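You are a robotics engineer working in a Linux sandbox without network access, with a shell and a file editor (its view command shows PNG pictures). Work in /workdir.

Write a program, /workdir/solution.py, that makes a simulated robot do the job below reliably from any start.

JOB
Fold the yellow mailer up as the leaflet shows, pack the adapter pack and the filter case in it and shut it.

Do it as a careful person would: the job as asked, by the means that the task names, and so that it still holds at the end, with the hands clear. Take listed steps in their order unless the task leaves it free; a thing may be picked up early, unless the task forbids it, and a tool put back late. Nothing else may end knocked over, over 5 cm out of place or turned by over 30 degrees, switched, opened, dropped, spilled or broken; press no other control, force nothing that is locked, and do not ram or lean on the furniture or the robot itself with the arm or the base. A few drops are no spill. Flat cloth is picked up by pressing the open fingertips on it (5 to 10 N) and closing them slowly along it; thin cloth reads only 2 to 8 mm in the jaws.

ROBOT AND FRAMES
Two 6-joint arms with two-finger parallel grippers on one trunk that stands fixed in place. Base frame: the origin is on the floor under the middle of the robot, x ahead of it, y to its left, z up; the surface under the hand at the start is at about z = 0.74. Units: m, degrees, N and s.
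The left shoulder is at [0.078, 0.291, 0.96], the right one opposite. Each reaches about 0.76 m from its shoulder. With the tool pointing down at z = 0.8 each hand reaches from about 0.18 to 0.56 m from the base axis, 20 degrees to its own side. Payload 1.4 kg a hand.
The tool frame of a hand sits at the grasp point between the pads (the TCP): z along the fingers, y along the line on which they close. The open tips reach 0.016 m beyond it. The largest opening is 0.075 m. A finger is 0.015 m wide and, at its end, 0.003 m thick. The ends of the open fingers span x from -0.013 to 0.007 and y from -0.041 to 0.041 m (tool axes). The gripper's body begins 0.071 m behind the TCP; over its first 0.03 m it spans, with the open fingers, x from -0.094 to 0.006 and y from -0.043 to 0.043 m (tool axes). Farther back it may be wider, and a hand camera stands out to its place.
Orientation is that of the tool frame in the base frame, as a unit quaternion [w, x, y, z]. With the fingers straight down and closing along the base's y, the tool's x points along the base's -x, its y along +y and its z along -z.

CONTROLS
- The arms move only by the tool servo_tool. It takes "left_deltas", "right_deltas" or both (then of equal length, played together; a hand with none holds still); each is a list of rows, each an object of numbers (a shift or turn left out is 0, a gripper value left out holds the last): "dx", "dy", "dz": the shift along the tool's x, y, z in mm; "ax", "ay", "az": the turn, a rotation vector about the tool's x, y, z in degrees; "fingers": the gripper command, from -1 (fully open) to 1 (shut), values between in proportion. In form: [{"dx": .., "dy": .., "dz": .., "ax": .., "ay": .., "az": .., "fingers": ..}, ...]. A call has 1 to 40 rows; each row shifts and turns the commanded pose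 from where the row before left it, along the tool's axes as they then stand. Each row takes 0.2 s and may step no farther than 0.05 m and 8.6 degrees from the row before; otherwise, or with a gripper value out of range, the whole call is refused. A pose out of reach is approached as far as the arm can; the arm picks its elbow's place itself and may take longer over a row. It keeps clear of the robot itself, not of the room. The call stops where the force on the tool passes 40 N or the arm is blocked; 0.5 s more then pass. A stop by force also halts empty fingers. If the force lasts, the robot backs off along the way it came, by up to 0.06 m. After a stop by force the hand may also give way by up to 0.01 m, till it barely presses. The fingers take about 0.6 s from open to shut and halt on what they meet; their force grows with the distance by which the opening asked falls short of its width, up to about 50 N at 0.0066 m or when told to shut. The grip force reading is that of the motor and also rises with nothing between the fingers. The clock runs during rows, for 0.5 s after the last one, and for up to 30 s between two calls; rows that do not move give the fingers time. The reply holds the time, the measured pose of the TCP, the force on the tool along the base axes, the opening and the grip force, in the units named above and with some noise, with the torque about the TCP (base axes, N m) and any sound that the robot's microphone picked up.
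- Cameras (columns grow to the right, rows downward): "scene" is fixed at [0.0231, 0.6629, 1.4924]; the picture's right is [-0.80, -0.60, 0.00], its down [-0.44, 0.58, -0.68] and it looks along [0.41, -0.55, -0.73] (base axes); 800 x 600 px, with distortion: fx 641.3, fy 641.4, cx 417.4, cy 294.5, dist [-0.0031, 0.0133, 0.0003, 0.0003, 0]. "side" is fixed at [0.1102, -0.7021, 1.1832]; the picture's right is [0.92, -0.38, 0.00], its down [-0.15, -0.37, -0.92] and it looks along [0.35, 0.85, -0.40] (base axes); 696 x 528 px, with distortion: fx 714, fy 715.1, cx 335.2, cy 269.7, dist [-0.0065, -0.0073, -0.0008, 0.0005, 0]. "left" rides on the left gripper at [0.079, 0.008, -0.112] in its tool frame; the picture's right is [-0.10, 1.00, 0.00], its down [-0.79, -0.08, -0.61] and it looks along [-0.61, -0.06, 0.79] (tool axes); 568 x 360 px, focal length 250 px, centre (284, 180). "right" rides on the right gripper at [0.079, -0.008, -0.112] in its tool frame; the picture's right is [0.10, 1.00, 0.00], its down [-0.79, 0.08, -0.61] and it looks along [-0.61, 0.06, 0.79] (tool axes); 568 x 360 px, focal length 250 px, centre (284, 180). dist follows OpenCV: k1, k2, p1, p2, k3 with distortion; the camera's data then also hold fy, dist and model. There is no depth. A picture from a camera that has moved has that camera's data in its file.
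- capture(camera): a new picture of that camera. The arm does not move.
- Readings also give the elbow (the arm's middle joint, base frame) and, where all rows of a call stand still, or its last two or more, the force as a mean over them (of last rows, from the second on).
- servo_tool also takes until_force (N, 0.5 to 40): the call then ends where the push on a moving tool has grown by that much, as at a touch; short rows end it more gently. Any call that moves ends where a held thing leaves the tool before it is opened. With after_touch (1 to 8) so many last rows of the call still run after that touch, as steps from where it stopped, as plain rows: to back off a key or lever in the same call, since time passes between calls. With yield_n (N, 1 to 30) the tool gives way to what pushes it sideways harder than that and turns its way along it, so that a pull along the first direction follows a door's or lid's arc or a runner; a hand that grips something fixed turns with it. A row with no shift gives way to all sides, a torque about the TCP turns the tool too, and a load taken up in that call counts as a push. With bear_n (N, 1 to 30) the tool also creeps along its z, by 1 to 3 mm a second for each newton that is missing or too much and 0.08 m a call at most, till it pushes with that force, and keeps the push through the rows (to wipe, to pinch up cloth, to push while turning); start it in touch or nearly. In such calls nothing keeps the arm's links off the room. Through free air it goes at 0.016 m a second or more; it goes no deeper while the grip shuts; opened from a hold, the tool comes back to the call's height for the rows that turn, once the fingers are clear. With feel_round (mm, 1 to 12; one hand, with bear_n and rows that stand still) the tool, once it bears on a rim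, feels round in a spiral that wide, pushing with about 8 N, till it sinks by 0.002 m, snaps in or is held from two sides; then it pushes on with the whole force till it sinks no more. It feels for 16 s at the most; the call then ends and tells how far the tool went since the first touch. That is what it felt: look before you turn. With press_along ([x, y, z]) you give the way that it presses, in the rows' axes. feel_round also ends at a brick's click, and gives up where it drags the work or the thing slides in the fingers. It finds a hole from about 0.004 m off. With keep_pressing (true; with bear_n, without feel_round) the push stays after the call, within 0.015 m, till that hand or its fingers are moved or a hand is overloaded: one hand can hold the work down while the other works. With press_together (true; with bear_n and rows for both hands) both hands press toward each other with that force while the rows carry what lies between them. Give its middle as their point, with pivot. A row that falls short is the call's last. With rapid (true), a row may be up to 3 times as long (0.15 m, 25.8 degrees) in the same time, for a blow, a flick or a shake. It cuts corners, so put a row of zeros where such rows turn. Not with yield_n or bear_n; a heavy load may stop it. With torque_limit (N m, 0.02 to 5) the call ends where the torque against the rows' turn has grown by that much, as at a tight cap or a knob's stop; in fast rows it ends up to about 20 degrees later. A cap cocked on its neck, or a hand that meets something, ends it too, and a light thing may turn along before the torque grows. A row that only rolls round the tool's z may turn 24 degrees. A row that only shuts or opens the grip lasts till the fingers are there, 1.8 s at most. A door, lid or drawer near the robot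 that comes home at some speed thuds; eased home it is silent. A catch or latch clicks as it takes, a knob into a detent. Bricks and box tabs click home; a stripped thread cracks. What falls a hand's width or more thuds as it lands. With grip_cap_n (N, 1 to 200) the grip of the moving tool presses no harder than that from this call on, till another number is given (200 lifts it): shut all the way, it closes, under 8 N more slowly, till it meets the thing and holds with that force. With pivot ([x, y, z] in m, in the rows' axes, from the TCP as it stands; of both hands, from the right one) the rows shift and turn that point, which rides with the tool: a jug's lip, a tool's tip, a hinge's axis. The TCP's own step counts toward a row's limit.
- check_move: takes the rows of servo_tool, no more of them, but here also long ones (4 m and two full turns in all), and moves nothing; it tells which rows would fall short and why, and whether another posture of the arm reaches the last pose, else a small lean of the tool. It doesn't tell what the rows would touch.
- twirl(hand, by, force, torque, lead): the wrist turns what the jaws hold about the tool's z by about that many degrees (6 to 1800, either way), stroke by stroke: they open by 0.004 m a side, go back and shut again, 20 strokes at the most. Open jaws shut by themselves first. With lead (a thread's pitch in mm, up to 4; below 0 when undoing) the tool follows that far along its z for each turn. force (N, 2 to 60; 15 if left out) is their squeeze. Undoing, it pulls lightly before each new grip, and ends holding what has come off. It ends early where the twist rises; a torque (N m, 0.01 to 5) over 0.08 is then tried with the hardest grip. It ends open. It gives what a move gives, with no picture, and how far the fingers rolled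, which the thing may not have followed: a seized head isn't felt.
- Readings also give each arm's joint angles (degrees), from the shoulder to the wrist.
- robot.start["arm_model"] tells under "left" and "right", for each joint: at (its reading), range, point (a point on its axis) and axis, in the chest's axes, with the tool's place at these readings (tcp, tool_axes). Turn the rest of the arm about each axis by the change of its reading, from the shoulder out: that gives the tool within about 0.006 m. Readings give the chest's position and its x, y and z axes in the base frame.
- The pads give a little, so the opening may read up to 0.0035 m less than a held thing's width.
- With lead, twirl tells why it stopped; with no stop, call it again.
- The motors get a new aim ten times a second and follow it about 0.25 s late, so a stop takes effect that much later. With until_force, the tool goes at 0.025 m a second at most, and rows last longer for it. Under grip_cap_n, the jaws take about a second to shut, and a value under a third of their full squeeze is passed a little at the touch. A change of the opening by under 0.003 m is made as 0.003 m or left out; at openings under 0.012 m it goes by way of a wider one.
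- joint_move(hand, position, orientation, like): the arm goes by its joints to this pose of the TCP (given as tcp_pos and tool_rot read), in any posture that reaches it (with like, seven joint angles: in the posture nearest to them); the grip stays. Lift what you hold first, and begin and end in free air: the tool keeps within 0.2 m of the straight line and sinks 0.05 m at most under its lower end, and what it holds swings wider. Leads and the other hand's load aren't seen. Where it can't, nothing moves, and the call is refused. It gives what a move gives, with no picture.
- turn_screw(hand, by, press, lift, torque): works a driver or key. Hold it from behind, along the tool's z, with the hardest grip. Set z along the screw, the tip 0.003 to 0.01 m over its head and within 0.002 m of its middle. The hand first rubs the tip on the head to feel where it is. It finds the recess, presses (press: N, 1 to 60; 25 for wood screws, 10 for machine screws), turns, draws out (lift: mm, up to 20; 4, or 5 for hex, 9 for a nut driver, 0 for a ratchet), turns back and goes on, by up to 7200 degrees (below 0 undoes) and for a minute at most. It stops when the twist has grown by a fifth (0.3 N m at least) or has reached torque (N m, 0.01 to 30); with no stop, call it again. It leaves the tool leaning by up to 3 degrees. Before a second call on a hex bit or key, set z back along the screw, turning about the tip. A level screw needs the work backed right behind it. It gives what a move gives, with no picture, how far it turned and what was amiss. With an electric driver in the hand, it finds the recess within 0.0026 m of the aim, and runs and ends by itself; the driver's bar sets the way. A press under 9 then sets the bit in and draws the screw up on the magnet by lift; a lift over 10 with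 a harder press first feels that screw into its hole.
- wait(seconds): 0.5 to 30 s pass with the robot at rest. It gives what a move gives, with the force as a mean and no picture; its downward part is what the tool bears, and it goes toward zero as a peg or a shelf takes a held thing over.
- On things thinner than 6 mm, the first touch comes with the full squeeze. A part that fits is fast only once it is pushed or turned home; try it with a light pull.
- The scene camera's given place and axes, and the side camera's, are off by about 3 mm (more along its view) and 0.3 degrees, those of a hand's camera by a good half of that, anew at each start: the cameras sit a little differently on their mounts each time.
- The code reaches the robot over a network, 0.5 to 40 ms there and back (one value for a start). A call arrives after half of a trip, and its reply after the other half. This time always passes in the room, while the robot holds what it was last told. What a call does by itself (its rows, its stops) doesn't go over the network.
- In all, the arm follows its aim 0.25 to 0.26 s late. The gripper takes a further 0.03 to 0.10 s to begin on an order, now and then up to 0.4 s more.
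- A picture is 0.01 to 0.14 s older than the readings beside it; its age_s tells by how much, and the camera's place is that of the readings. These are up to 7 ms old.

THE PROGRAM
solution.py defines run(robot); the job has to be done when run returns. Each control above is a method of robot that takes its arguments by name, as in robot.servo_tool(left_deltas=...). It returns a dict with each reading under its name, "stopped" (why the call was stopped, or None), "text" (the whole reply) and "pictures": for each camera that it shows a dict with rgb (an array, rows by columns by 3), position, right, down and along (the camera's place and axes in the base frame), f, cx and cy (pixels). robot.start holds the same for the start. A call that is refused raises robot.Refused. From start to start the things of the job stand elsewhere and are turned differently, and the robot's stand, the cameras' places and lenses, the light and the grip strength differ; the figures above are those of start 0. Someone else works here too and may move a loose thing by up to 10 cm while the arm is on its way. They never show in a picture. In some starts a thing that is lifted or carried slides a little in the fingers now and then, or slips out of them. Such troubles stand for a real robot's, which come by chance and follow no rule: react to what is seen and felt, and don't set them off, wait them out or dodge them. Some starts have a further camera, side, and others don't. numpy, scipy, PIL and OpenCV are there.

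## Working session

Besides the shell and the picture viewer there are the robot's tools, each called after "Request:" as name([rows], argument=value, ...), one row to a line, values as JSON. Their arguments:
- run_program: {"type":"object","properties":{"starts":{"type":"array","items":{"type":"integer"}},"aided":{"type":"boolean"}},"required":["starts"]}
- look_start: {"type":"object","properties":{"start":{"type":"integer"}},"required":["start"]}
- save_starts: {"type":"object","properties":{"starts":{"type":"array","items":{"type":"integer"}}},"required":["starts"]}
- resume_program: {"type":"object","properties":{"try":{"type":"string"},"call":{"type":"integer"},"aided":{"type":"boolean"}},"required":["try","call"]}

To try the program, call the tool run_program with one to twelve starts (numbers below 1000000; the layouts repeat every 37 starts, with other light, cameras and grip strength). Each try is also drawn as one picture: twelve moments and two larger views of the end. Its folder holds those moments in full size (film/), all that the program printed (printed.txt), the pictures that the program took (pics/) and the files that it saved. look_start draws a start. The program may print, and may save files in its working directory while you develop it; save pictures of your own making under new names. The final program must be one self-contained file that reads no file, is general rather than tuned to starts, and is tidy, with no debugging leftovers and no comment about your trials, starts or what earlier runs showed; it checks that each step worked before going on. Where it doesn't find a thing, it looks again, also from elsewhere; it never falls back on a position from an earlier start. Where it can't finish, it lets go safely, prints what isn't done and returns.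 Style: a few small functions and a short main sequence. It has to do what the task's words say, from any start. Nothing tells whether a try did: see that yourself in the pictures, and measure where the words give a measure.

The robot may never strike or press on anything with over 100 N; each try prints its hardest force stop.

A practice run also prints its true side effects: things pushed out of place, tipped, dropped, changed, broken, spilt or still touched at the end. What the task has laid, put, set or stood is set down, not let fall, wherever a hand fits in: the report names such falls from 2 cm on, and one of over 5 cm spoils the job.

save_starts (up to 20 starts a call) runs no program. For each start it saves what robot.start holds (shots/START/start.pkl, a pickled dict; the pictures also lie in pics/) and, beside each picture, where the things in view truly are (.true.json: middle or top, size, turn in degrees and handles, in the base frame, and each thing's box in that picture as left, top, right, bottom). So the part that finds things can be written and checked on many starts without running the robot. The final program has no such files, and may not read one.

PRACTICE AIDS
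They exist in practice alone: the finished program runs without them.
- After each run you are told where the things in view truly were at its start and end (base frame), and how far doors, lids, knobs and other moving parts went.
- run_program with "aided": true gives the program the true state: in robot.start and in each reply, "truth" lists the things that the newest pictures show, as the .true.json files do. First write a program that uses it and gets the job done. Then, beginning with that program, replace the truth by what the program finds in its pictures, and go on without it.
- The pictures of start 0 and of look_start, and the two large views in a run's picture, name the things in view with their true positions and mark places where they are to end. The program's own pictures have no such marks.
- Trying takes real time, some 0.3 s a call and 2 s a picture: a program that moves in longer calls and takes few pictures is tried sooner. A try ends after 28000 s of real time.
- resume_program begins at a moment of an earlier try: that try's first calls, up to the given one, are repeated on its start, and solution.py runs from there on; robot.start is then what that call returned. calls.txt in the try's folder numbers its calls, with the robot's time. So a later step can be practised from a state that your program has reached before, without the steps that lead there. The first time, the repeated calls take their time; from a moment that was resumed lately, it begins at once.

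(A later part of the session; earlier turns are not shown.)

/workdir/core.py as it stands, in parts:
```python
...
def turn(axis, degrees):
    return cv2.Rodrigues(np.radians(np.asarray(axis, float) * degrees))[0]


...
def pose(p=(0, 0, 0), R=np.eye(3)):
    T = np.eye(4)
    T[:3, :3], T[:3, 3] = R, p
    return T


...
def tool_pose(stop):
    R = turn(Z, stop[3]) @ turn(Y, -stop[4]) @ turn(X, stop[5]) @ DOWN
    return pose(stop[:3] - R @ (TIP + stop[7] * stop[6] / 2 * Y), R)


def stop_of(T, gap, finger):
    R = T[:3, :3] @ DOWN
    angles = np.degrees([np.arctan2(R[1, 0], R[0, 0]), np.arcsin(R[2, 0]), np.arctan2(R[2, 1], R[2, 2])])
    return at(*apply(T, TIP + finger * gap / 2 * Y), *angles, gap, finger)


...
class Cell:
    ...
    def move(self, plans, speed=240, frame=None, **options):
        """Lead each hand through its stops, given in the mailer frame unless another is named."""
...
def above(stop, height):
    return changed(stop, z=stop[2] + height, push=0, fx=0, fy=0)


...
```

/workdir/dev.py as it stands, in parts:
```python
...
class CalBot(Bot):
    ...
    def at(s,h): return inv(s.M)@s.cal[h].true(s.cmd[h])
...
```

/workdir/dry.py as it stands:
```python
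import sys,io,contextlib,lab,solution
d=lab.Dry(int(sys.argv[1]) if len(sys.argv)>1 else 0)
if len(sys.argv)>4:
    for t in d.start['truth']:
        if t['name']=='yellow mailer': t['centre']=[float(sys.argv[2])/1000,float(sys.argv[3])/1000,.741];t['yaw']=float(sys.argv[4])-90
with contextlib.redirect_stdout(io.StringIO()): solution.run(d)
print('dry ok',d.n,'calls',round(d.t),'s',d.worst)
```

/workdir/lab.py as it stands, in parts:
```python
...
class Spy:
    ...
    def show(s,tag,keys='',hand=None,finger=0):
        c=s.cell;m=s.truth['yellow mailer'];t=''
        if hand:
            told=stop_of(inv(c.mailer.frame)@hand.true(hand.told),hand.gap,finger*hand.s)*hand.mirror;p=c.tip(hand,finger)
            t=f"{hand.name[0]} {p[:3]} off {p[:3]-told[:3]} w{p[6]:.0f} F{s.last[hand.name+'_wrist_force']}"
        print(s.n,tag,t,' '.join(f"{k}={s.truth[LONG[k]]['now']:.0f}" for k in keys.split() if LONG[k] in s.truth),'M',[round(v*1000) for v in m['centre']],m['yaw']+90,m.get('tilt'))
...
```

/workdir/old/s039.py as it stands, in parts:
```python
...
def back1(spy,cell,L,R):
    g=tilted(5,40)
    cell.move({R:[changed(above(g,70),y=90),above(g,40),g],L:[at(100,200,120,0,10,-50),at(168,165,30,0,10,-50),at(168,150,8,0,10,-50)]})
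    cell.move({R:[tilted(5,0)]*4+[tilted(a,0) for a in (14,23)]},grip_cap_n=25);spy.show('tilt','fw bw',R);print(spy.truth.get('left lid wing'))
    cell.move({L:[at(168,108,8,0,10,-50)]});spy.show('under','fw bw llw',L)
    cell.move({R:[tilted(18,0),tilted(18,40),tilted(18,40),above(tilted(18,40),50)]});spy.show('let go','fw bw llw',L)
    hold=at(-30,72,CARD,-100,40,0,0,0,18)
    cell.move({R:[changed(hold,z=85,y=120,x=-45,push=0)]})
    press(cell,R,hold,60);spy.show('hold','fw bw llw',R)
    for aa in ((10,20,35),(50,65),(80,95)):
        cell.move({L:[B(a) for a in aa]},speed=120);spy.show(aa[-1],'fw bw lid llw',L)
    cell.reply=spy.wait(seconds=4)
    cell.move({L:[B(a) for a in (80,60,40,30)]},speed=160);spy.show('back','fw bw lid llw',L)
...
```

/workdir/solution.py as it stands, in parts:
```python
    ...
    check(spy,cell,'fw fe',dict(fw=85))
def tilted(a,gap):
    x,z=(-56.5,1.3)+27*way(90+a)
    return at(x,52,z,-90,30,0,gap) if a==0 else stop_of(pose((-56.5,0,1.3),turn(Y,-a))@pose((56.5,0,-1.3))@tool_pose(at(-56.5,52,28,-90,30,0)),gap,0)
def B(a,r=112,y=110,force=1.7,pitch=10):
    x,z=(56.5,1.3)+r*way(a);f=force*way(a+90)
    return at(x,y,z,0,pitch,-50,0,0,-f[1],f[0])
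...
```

Request:
resume_program(try="runs/039_start0", call=41, aided=true)

```text
start 0: the program ran to its end; ended at 182 s after 35 calls; force stops 0; side effects: mailer is still touched; picture: runs/040_start0/film.png
truly, at the start (base frame, m): yellow mailer middle [0.395, 0.176, 0.741], turned -80.0 degrees; adapter pack middle [0.385, -0.105, 0.753], turned -3.0 degrees; yellow mailer inside top [0.399, 0.177, 0.743], turned -80.0 degrees; filter case middle [0.379, -0.195, 0.752], turned -3.0 degrees; goods tray middle [0.382, -0.15, 0.746], turned -3.0 degrees; yellow mailer right inner wall middle [0.427, -0.007, 0.741], turned to 0.0 degrees (shut 90.0, open 0.0); yellow mailer right front ear middle [0.33, 0.053, 0.741], turned to -0.0 degrees (shut 90.0, open 0.0); yellow mailer right wall top middle [0.422, 0.026, 0.741], turned to 0.0 degrees (shut 90.0, open 0.0); yellow mailer right outer wall middle [0.416, 0.059, 0.741], turned to -0.0 degrees (shut 90.0, open 0.0); yellow mailer front wall middle [0.309, 0.161, 0.741], turned to 0.0 degrees (shut 90.0, open 0.0); yellow mailer left front ear middle [0.291, 0.269, 0.741], turned to -0.0 degrees (shut 90.0, open 0.0); yellow mailer left outer wall middle [0.374, 0.293, 0.741], turned to -0.0 degrees (shut 90.0, open 0.0); yellow mailer right back ear middle [0.498, 0.083, 0.741], turned to 0.0 degrees (shut 90.0, open 0.0); yellow mailer back wall middle [0.481, 0.191, 0.741], turned to -0.0 degrees (shut 90.0, open 0.0); yellow mailer left wall top middle [0.368, 0.327, 0.741], turned to 0.0 degrees (shut 90.0, open 0.0); yellow mailer left inner wall middle [0.362, 0.359, 0.741], turned to 0.0 degrees (shut 90.0, open 0.0)
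truly, at the end (base frame, m): yellow mailer middle [0.396, 0.178, 0.741], turned -80.0 degrees; adapter pack middle [0.385, -0.105, 0.753], turned -3.0 degrees; yellow mailer inside top [0.4, 0.179, 0.743], turned -80.0 degrees; filter case middle [0.379, -0.195, 0.752], turned -3.0 degrees; yellow mailer front wall middle [0.338, 0.168, 0.772], turned to 85.0 degrees (shut 90.0, open 0.0); yellow mailer right outer wall middle [0.416, 0.061, 0.742], turned to 0.0 degrees (shut 90.0, open 0.0); yellow mailer left front ear middle [0.316, 0.276, 0.77], turned to -5.6 degrees (shut 90.0, open 0.0); yellow mailer right back ear middle [0.499, 0.085, 0.742], turned to 0.0 degrees (shut 90.0, open 0.0); yellow mailer back wall middle [0.482, 0.193, 0.742], turned to 0.0 degrees (shut 90.0, open 0.0); yellow mailer right wall top middle [0.422, 0.028, 0.742], turned to -0.0 degrees (shut 90.0, open 0.0); yellow mailer right front ear middle [0.354, 0.059, 0.77], turned to -5.6 degrees (shut 90.0, open 0.0); yellow mailer left outer wall middle [0.375, 0.295, 0.742], turned to 0.0 degrees (shut 90.0, open 0.0); yellow mailer right inner wall middle [0.428, -0.005, 0.742], turned to -0.0 degrees (shut 90.0, open 0.0); yellow mailer left wall top middle [0.369, 0.329, 0.742], turned to -0.0 degrees (shut 90.0, open 0.0); yellow mailer right lid wing middle [0.584, 0.11, 0.742], turned to 0.0 degrees (shut 90.0, open 0.0); yellow mailer lid middle [0.566, 0.208, 0.742], turned to -0.0 degrees (shut 90.0, open 0.0)
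truly, parts that move: yellow mailer right inner wall turns from 90 (shut) to 0 (open) degrees: 0 at the start, 0 to 0 on the way, -0 at the end; yellow mailer right front ear turns from 90 (shut) to 0 (open) degrees: -0 at the start, -17.6 to -0 on the way, -5.6 at the end; yellow mailer right wall top turns from 90 (shut) to 0 (open) degrees: 0 at the start, 0 to 0 on the way, -0 at the end; yellow mailer right outer wall turns from 90 (shut) to 0 (open) degrees: -0 at the start, -0 to -0 on the way, 0 at the end; yellow mailer front wall turns from 90 (shut) to 0 (open) degrees: 0 at the start, 0 to 142.7 on the way, 85 at the end; yellow mailer left front ear turns from 90 (shut) to 0 (open) degrees: -0 at the start, -17.6 to 0.2 on the way, -5.6 at the end; yellow mailer left outer wall turns from 90 (shut) to 0 (open) degrees: -0 at the start, -0 to 0.1 on the way, 0 at the end; yellow mailer right back ear turns from 90 (shut) to 0 (open) degrees: 0 at the start, 0 to 0 on the way, 0 at the end
resumed at front 41
78 0 held 77.6 [3.7, -2.1, -0.1] rest 77.6
95 0 held 94.3 [-3.3, 0.4, 1.4] rest 85.0
70 0 held 70.1 [5.7, -3.1, 0.4] rest 70.0
80 0 held 79.5 [-4.4, 3.7, 1.4] rest 79.5
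90 0 held 89.2 [-3.7, 0.6, -2.0] rest 85.0
100 0 held 99.6 [-6.0, 1.1, 0.5] rest 85.0
70 8 held 69.9 [3.2, -3.1, 0.1] rest 69.8
100 0 held 99.5 [-5.4, -0.3, -0.1] rest 85.0
58 0 held 58.0 [0.5, 1.4, 0.8] rest 68.2
100 0 held 99.5 [-4.8, 2.8, 3.7] rest 85.0
MARK back1 call 76 t=182.1
```

```bash
cd /workdir && cp old/s039.py solution.py && python - <<'EOF'
s=open('/workdir/solution.py').read()
a=s.index("def tilted");b=s.index("def B(")
s=s[:a]+'''def tilted(a,gap,h=0):
    return above(stop_of(pose((-56.5,0,1.3),turn(Y,-a))@pose((56.5,0,-1.3))@tool_pose(at(-56.5,52,28,-90,30,0)),gap,0),h)
'''+s[b:]
s=s.replace("[tilted(a,0) for a in (14,23)]","[tilted(20,0,100)]")
s=s.replace("[tilted(18,0),tilted(18,40),tilted(18,40),above(tilted(18,40),50)]","[tilted(5,0,15),tilted(0,0),tilted(0,40),tilted(0,40),tilted(0,40,50)]")
open('/workdir/solution.py','w').write(s)
EOF
python dry.py 0
```

```text
dry ok 44 calls 100 s [24.8 44.2 59.1  2.7 15.1]!! 1 cal 6 grip,arm,shelf,limL,limR [  inf 139.8 172.    2.7  15.1] rows [0 0 0 0 0] [19. 16. 92. 72. 90. 19.]
```

Request:
resume_program(try="runs/039_start0", call=41, aided=true)

```text
start 0: the program crashed; ended at 84 s after 3 calls; force stops 1, the hardest at 40 N; side effects: mailer front is still touched; picture: runs/041_start0/film.png
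truly, at the start (base frame, m): yellow mailer middle [0.395, 0.176, 0.741], turned -80.0 degrees; adapter pack middle [0.385, -0.105, 0.753], turned -3.0 degrees; yellow mailer inside top [0.399, 0.177, 0.743], turned -80.0 degrees; filter case middle [0.379, -0.195, 0.752], turned -3.0 degrees; goods tray middle [0.382, -0.15, 0.746], turned -3.0 degrees; yellow mailer right inner wall middle [0.427, -0.007, 0.741], turned to 0.0 degrees (shut 90.0, open 0.0); yellow mailer right front ear middle [0.33, 0.053, 0.741], turned to -0.0 degrees (shut 90.0, open 0.0); yellow mailer right wall top middle [0.422, 0.026, 0.741], turned to 0.0 degrees (shut 90.0, open 0.0); yellow mailer right outer wall middle [0.416, 0.059, 0.741], turned to -0.0 degrees (shut 90.0, open 0.0); yellow mailer front wall middle [0.309, 0.161, 0.741], turned to 0.0 degrees (shut 90.0, open 0.0); yellow mailer left front ear middle [0.291, 0.269, 0.741], turned to -0.0 degrees (shut 90.0, open 0.0); yellow mailer left outer wall middle [0.374, 0.293, 0.741], turned to -0.0 degrees (shut 90.0, open 0.0); yellow mailer right back ear middle [0.498, 0.083, 0.741], turned to 0.0 degrees (shut 90.0, open 0.0); yellow mailer back wall middle [0.481, 0.191, 0.741], turned to -0.0 degrees (shut 90.0, open 0.0); yellow mailer left wall top middle [0.368, 0.327, 0.741], turned to 0.0 degrees (shut 90.0, open 0.0); yellow mailer left inner wall middle [0.362, 0.359, 0.741], turned to 0.0 degrees (shut 90.0, open 0.0)
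truly, at the end (base frame, m): yellow mailer middle [0.389, 0.175, 0.821], turned -80.0 degrees; adapter pack middle [0.385, -0.105, 0.753], turned -3.0 degrees; yellow mailer inside top [0.393, 0.176, 0.821], turned -80.0 degrees; filter case middle [0.379, -0.195, 0.752], turned -3.0 degrees; yellow mailer right front ear middle [0.342, 0.056, 0.865], turned to -5.6 degrees (shut 90.0, open 0.0); yellow mailer left lid wing middle [0.535, 0.301, 0.771], turned to 0.0 degrees (shut 90.0, open 0.0); yellow mailer front wall middle [0.325, 0.164, 0.865], turned to 54.7 degrees (shut 90.0, open 0.0); yellow mailer right outer wall middle [0.409, 0.058, 0.822], turned to 0.0 degrees (shut 90.0, open 0.0); yellow mailer left back ear middle [0.451, 0.297, 0.796], turned to 0.0 degrees (shut 90.0, open 0.0); yellow mailer right wall top middle [0.415, 0.024, 0.822], turned to -0.0 degrees (shut 90.0, open 0.0); yellow mailer lid middle [0.552, 0.203, 0.772], turned to 0.2 degrees (shut 90.0, open 0.0); yellow mailer right inner wall middle [0.421, -0.008, 0.823], turned to -0.0 degrees (shut 90.0, open 0.0); yellow mailer tuck flap middle [0.629, 0.216, 0.75], turned to -0.0 degrees (shut 90.0, open 0.0); yellow mailer left front ear middle [0.305, 0.272, 0.863], turned to -5.6 degrees (shut 90.0, open 0.0); yellow mailer right back ear middle [0.489, 0.081, 0.798], turned to 0.0 degrees (shut 90.0, open 0.0); yellow mailer back wall middle [0.471, 0.189, 0.796], turned to 0.0 degrees (shut 90.0, open 0.0)
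truly, parts that move: yellow mailer right inner wall turns from 90 (shut) to 0 (open) degrees: 0 at the start, 0 to 0 on the way, -0 at the end; yellow mailer right front ear turns from 90 (shut) to 0 (open) degrees: -0 at the start, -5.6 to -0 on the way, -5.6 at the end; yellow mailer right wall top turns from 90 (shut) to 0 (open) degrees: 0 at the start, 0 to 0 on the way, -0 at the end; yellow mailer right outer wall turns from 90 (shut) to 0 (open) degrees: -0 at the start, -0 to -0 on the way, 0 at the end; yellow mailer front wall turns from 90 (shut) to 0 (open) degrees: 0 at the start, 0 to 85 on the way, 54.7 at the end; yellow mailer left front ear turns from 90 (shut) to 0 (open) degrees: -0 at the start, -5.6 to -0 on the way, -5.6 at the end; yellow mailer left outer wall turns from 90 (shut) to 0 (open) degrees: -0 at the start, -0 to -0 on the way, 0 at the end; yellow mailer right back ear turns from 90 (shut) to 0 (open) degrees: 0 at the start, 0 to 0 on the way, 0 at the end
resumed at front 41
43 tilt r [-66.9  52.7 123.8] off [-1.2  0.7 -2.6] w2 F[2.0, 2.2, -3.2] fw=54 bw=0 M [389, 176, 821] 10.0 16
{'name': 'yellow mailer left lid wing', 'centre': [0.536, 0.302, 0.772], 'handles': [[0.543, 0.325, 0.768]], 'moves': 'turns', 'axis': [0.95, 0.16, -0.28], 'pivot': [0.537, 0.279, 0.772], 'now': 0.0, 'shut_open': [90.0, 0.0]}
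  !STOP 44 stopped in row 1 (left hand): the force on the tool passed its limit at 40 N (the readings are from after the stop); the commanded pose is now the measured one clock: 83.6
left_tcp_pos: [0.5367, 0.3525, 0.7534]
left_tool_rot: [0.108, -0.028, 0.902, -0.417]
left_wrist_force: [-2.9, -0.7, 0.7]
left_torque: [0.0, 0.0, 0.04]
left_gripper_width: 0.0
left_gripper_force: 0.0
left_joint angles: [-20.7, 80.4, 0.0, 38.2, 66.9, 39.2, -19.7]
left_elbow: [0.322, 0.399, 1.004]
right_tcp_pos: [0.3235, 0.108, 0.8822]
right_tool_rot: [-0.291, 0.724, -0.611, -0.135]
right_wrist_force: [0.3, -0.6, 0.1]
right_torque: [-0.01, 0.04, -0.01]
right_gripper_width: 0.0023
right_gripper_force: 26.1
right_joint angles: [56.7, 26.6, 0.0, 99.9, 17.5, 79.1, -39.5]
right_elbow: [0.1
Traceback (most recent call last):
  File "solution.py", line 61, in run
    def run(robot): stages(robot,[cal,caught,front,back1,back2])
                    ~~~~~~^^^^^^^^^^^^^^^^^^^^^^^^^^^^^^^^^^^^^^
  File "/workdir/lab.py", line 159, in stages
    f(spy,cell,cell.left,cell.right);spy.mark(f.__name__)
    ~^^^^^^^^^^^^^^^^^^^^^^^^^^^^^^^
  File "solution.py", line 40, in back1
    cell.move({L:[at(168,108,8,0,10,-50)]});spy.show('under','fw bw llw',L)
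    ~~~~~~~~~^^^^^^^^^^^^^^^^^^^^^^^^^^^^^^
  File "/workdir/core.py", line 411, in move
    raise Failed(f"the arm stopped: {self.reply['stopped']}")
core.Failed: the arm stopped: stopped in row 1 (left hand): the force on the tool passed its limit at 40 N (the readings are from after the stop); the commanded pose is now the measured one
```

```bash
cd /workdir && python - <<'EOF'
s=open('/workdir/solution.py').read()
s=s.replace("[tilted(20,0,100)]","[tilted(30,0,110)]")
s=s.replace("at(168,165,30,0,10,-50),at(168,150,8,0,10,-50)","at(168,155,40,0,10,-50)")
s=s.replace("cell.move({L:[at(168,108,8,0,10,-50)]})","cell.move({L:[at(168,145,12,0,10,-50),at(168,108,12,0,10,-50)]},speed=80)")
s=s.replace("B(a) for a in aa]},speed=120);spy.show(aa[-1],'fw bw lid llw',L)","B(a) for a in aa]},speed=100);spy.show(aa[-1],'fw bw lid llw',L)")
open('/workdir/solution.py','w').write(s)
EOF
python dry.py 0
```

```text
dry ok 44 calls 101 s [24.8 44.2 59.1  2.7 15.1]!! 1 cal 6 grip,arm,shelf,limL,limR [  inf 139.8 172.    2.7  15.1] rows [0 0 0 0 0] [19. 16. 92. 72. 90. 19.]
```

Request:
resume_program(try="runs/039_start0", call=41, aided=true)

```text
start 0: the program ran to its end; ended at 136 s after 25 calls; force stops 0; side effects: none; picture: runs/042_start0/film.png
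truly, at the start (base frame, m): yellow mailer middle [0.395, 0.176, 0.741], turned -80.0 degrees; adapter pack middle [0.385, -0.105, 0.753], turned -3.0 degrees; yellow mailer inside top [0.399, 0.177, 0.743], turned -80.0 degrees; filter case middle [0.379, -0.195, 0.752], turned -3.0 degrees; goods tray middle [0.382, -0.15, 0.746], turned -3.0 degrees; yellow mailer right inner wall middle [0.427, -0.007, 0.741], turned to 0.0 degrees (shut 90.0, open 0.0); yellow mailer right front ear middle [0.33, 0.053, 0.741], turned to -0.0 degrees (shut 90.0, open 0.0); yellow mailer right wall top middle [0.422, 0.026, 0.741], turned to 0.0 degrees (shut 90.0, open 0.0); yellow mailer right outer wall middle [0.416, 0.059, 0.741], turned to -0.0 degrees (shut 90.0, open 0.0); yellow mailer front wall middle [0.309, 0.161, 0.741], turned to 0.0 degrees (shut 90.0, open 0.0); yellow mailer left front ear middle [0.291, 0.269, 0.741], turned to -0.0 degrees (shut 90.0, open 0.0); yellow mailer left outer wall middle [0.374, 0.293, 0.741], turned to -0.0 degrees (shut 90.0, open 0.0); yellow mailer right back ear middle [0.498, 0.083, 0.741], turned to 0.0 degrees (shut 90.0, open 0.0); yellow mailer back wall middle [0.481, 0.191, 0.741], turned to -0.0 degrees (shut 90.0, open 0.0); yellow mailer left wall top middle [0.368, 0.327, 0.741], turned to 0.0 degrees (shut 90.0, open 0.0); yellow mailer left inner wall middle [0.362, 0.359, 0.741], turned to 0.0 degrees (shut 90.0, open 0.0)
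truly, at the end (base frame, m): yellow mailer middle [0.396, 0.173, 0.742], turned -82.0 degrees; adapter pack middle [0.385, -0.105, 0.753], turned -3.0 degrees; yellow mailer inside top [0.4, 0.173, 0.743], turned -82.0 degrees; filter case middle [0.379, -0.195, 0.752], turned -3.0 degrees; yellow mailer right front ear middle [0.351, 0.055, 0.77], turned to -5.6 degrees (shut 90.0, open 0.0); yellow mailer left front ear middle [0.319, 0.273, 0.77], turned to -5.6 degrees (shut 90.0, open 0.0); yellow mailer right outer wall middle [0.413, 0.055, 0.742], turned to -0.0 degrees (shut 90.0, open 0.0); yellow mailer right wall top middle [0.418, 0.022, 0.742], turned to 1.0 degrees (shut 90.0, open 0.0); yellow mailer left wall top middle [0.374, 0.324, 0.742], turned to -0.1 degrees (shut 90.0, open 0.0); yellow mailer left outer wall middle [0.379, 0.291, 0.742], turned to 0.1 degrees (shut 90.0, open 0.0); yellow mailer right inner wall middle [0.423, -0.011, 0.742], turned to -0.0 degrees (shut 90.0, open 0.0); yellow mailer left inner wall middle [0.369, 0.357, 0.742], turned to -0.0 degrees (shut 90.0, open 0.0); yellow mailer front wall middle [0.337, 0.164, 0.772], turned to 84.7 degrees (shut 90.0, open 0.0); yellow mailer right back ear middle [0.496, 0.076, 0.742], turned to 1.3 degrees (shut 90.0, open 0.0); yellow mailer left back ear middle [0.465, 0.294, 0.742], turned to 0.0 degrees (shut 90.0, open 0.0); goods tray middle [0.382, -0.15, 0.746], turned -3.0 degrees
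truly, parts that move: yellow mailer right inner wall turns from 90 (shut) to 0 (open) degrees: 0 at the start, -0.1 to 0 on the way, -0 at the end; yellow mailer right front ear turns from 90 (shut) to 0 (open) degrees: -0 at the start, -5.6 to -0 on the way, -5.6 at the end; yellow mailer right wall top turns from 90 (shut) to 0 (open) degrees: 0 at the start, -0.1 to 1 on the way, 1 at the end; yellow mailer right outer wall turns from 90 (shut) to 0 (open) degrees: -0 at the start, -0.1 to 1 on the way, -0 at the end; yellow mailer front wall turns from 90 (shut) to 0 (open) degrees: 0 at the start, 0 to 85 on the way, 84.7 at the end; yellow mailer left front ear turns from 90 (shut) to 0 (open) degrees: -0 at the start, -5.6 to -0 on the way, -5.6 at the end; yellow mailer left outer wall turns from 90 (shut) to 0 (open) degrees: -0 at the start, -0.2 to 0.1 on the way, 0.1 at the end; yellow mailer right back ear turns from 90 (shut) to 0 (open) degrees: 0 at the start, 0 to 1.3 on the way, 1.3 at the end
resumed at front 41
43 tilt r [-72.2  53.2 130.5] off [-2.4  1.2 -3.9] w2 F[2.5, 2.0, -1.5] fw=48 bw=0 M [388, 176, 833] 10.0 13
{'name': 'yellow mailer left lid wing', 'centre': [0.537, 0.302, 0.793], 'handles': [[0.545, 0.325, 0.79]], 'moves': 'turns', 'axis': [0.96, 0.17, -0.23], 'pivot': [0.539, 0.28, 0.794], 'now': 0.1, 'shut_open': [90.0, 0.0]}
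44 under l [167.7 108.4  10.5] off [-0.3  0.4 -1.5] w0 F[6.1, 3.9, -3.0] fw=48 bw=-0 llw=0 M [388, 176, 833] 10.0 13
45 let go l [168.1 108.4  10.3] off [ 0.1  0.4 -1.7] w0 F[3.6, 1.7, -0.9] fw=85 bw=1 llw=2 M [395, 173, 748] 9.0 5
48 hold r [-33.2  72.7   0.9] off [ 13.  -23.1  21.5] w0 F[1.6, -1.5, 20.2] fw=85 bw=6 llw=10 M [396, 172, 741] 8.0 0
49 35 l [146.9 110.4  64.1] off [ 0.7  1.9 -3.7] w0 F[-1.7, -0.9, -0.8] fw=85 bw=0 lid=-0 llw=14 M [396, 172, 741] 8.0 0
50 65 l [ 99.9 109.4 101.7] off [-0.3  0.5 -2.1] w0 F[6.8, 3.0, -2.0] fw=85 bw=0 lid=-0 llw=14 M [396, 172, 741] 8.0 0
51 95 l [ 42.8 109.2 112.2] off [ 0.3 -0.4 -0.3] w0 F[2.8, 3.0, 0.0] fw=85 bw=0 lid=-0 llw=14 M [396, 172, 741] 8.0 0
53 back l [152.1 109.4  58.8] off [ 0.4  0.9 -0.9] w0 F[-8.2, -3.6, 1.1] fw=85 bw=0 lid=-0 llw=14 M [396, 172, 741] 8.0 0
MARK back1 call 53 t=102.6
56 hold r [-11.6 147.1   0.1] off [ 13.  -17.7  17.1] w0 F[2.1, -1.0, 22.0] fw=85 bw=0 llw=14 M [396, 173, 741] 8.0 0
57 75 l [ 81.  108.5 108.7] off [-0.5 -0.6 -1.3] w0 F[5.3, 2.6, -1.7] fw=85 bw=0 lid=-0 llw=14 row=-0 M [396, 173, 741] 8.0 0
58 110 l [ 13.8 109.2 105.3] off [-0.3 -0.7 -0.3] w0 F[4.9, 2.0, -1.0] fw=85 bw=0 lid=-0 llw=14 row=-0 M [396, 173, 741] 8.0 0
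59 126 l [10.4 56.9 55.9] off [0.3 0.9 0.1] w0 F[-3.2, -1.8, 1.6] fw=85 bw=0 lid=-0 llw=14 row=-0 M [396, 173, 741] 8.0 0
60 143 l [-11.8  59.3  36.2] off [ 0.5 -0.6  1.4] w0 F[0.2, 0.4, 1.2] fw=85 bw=0 lid=-0 lbe=0 M [396, 173, 741] 8.0 0
61 held l [-12.2  59.6  35.9] off [ 0.1 -0.4  1.1] w0 F[-0.1, 0.2, 0.1] fw=85 bw=0 lid=-0 lbe=0 M [396, 173, 741] 8.0 0
66 survey 0.40 [397.2 166.7   8.1] [396. 173.   8.] fw=84/85 lfe=-4/-6 rfe=-5/-6 bw=87/0 lbe=1/0 rbe=-0/1 lid=-1/-0 llw=6/14 rlw=-3/0 tf=0/-0
MARK back2 call 66 t=135.4
```

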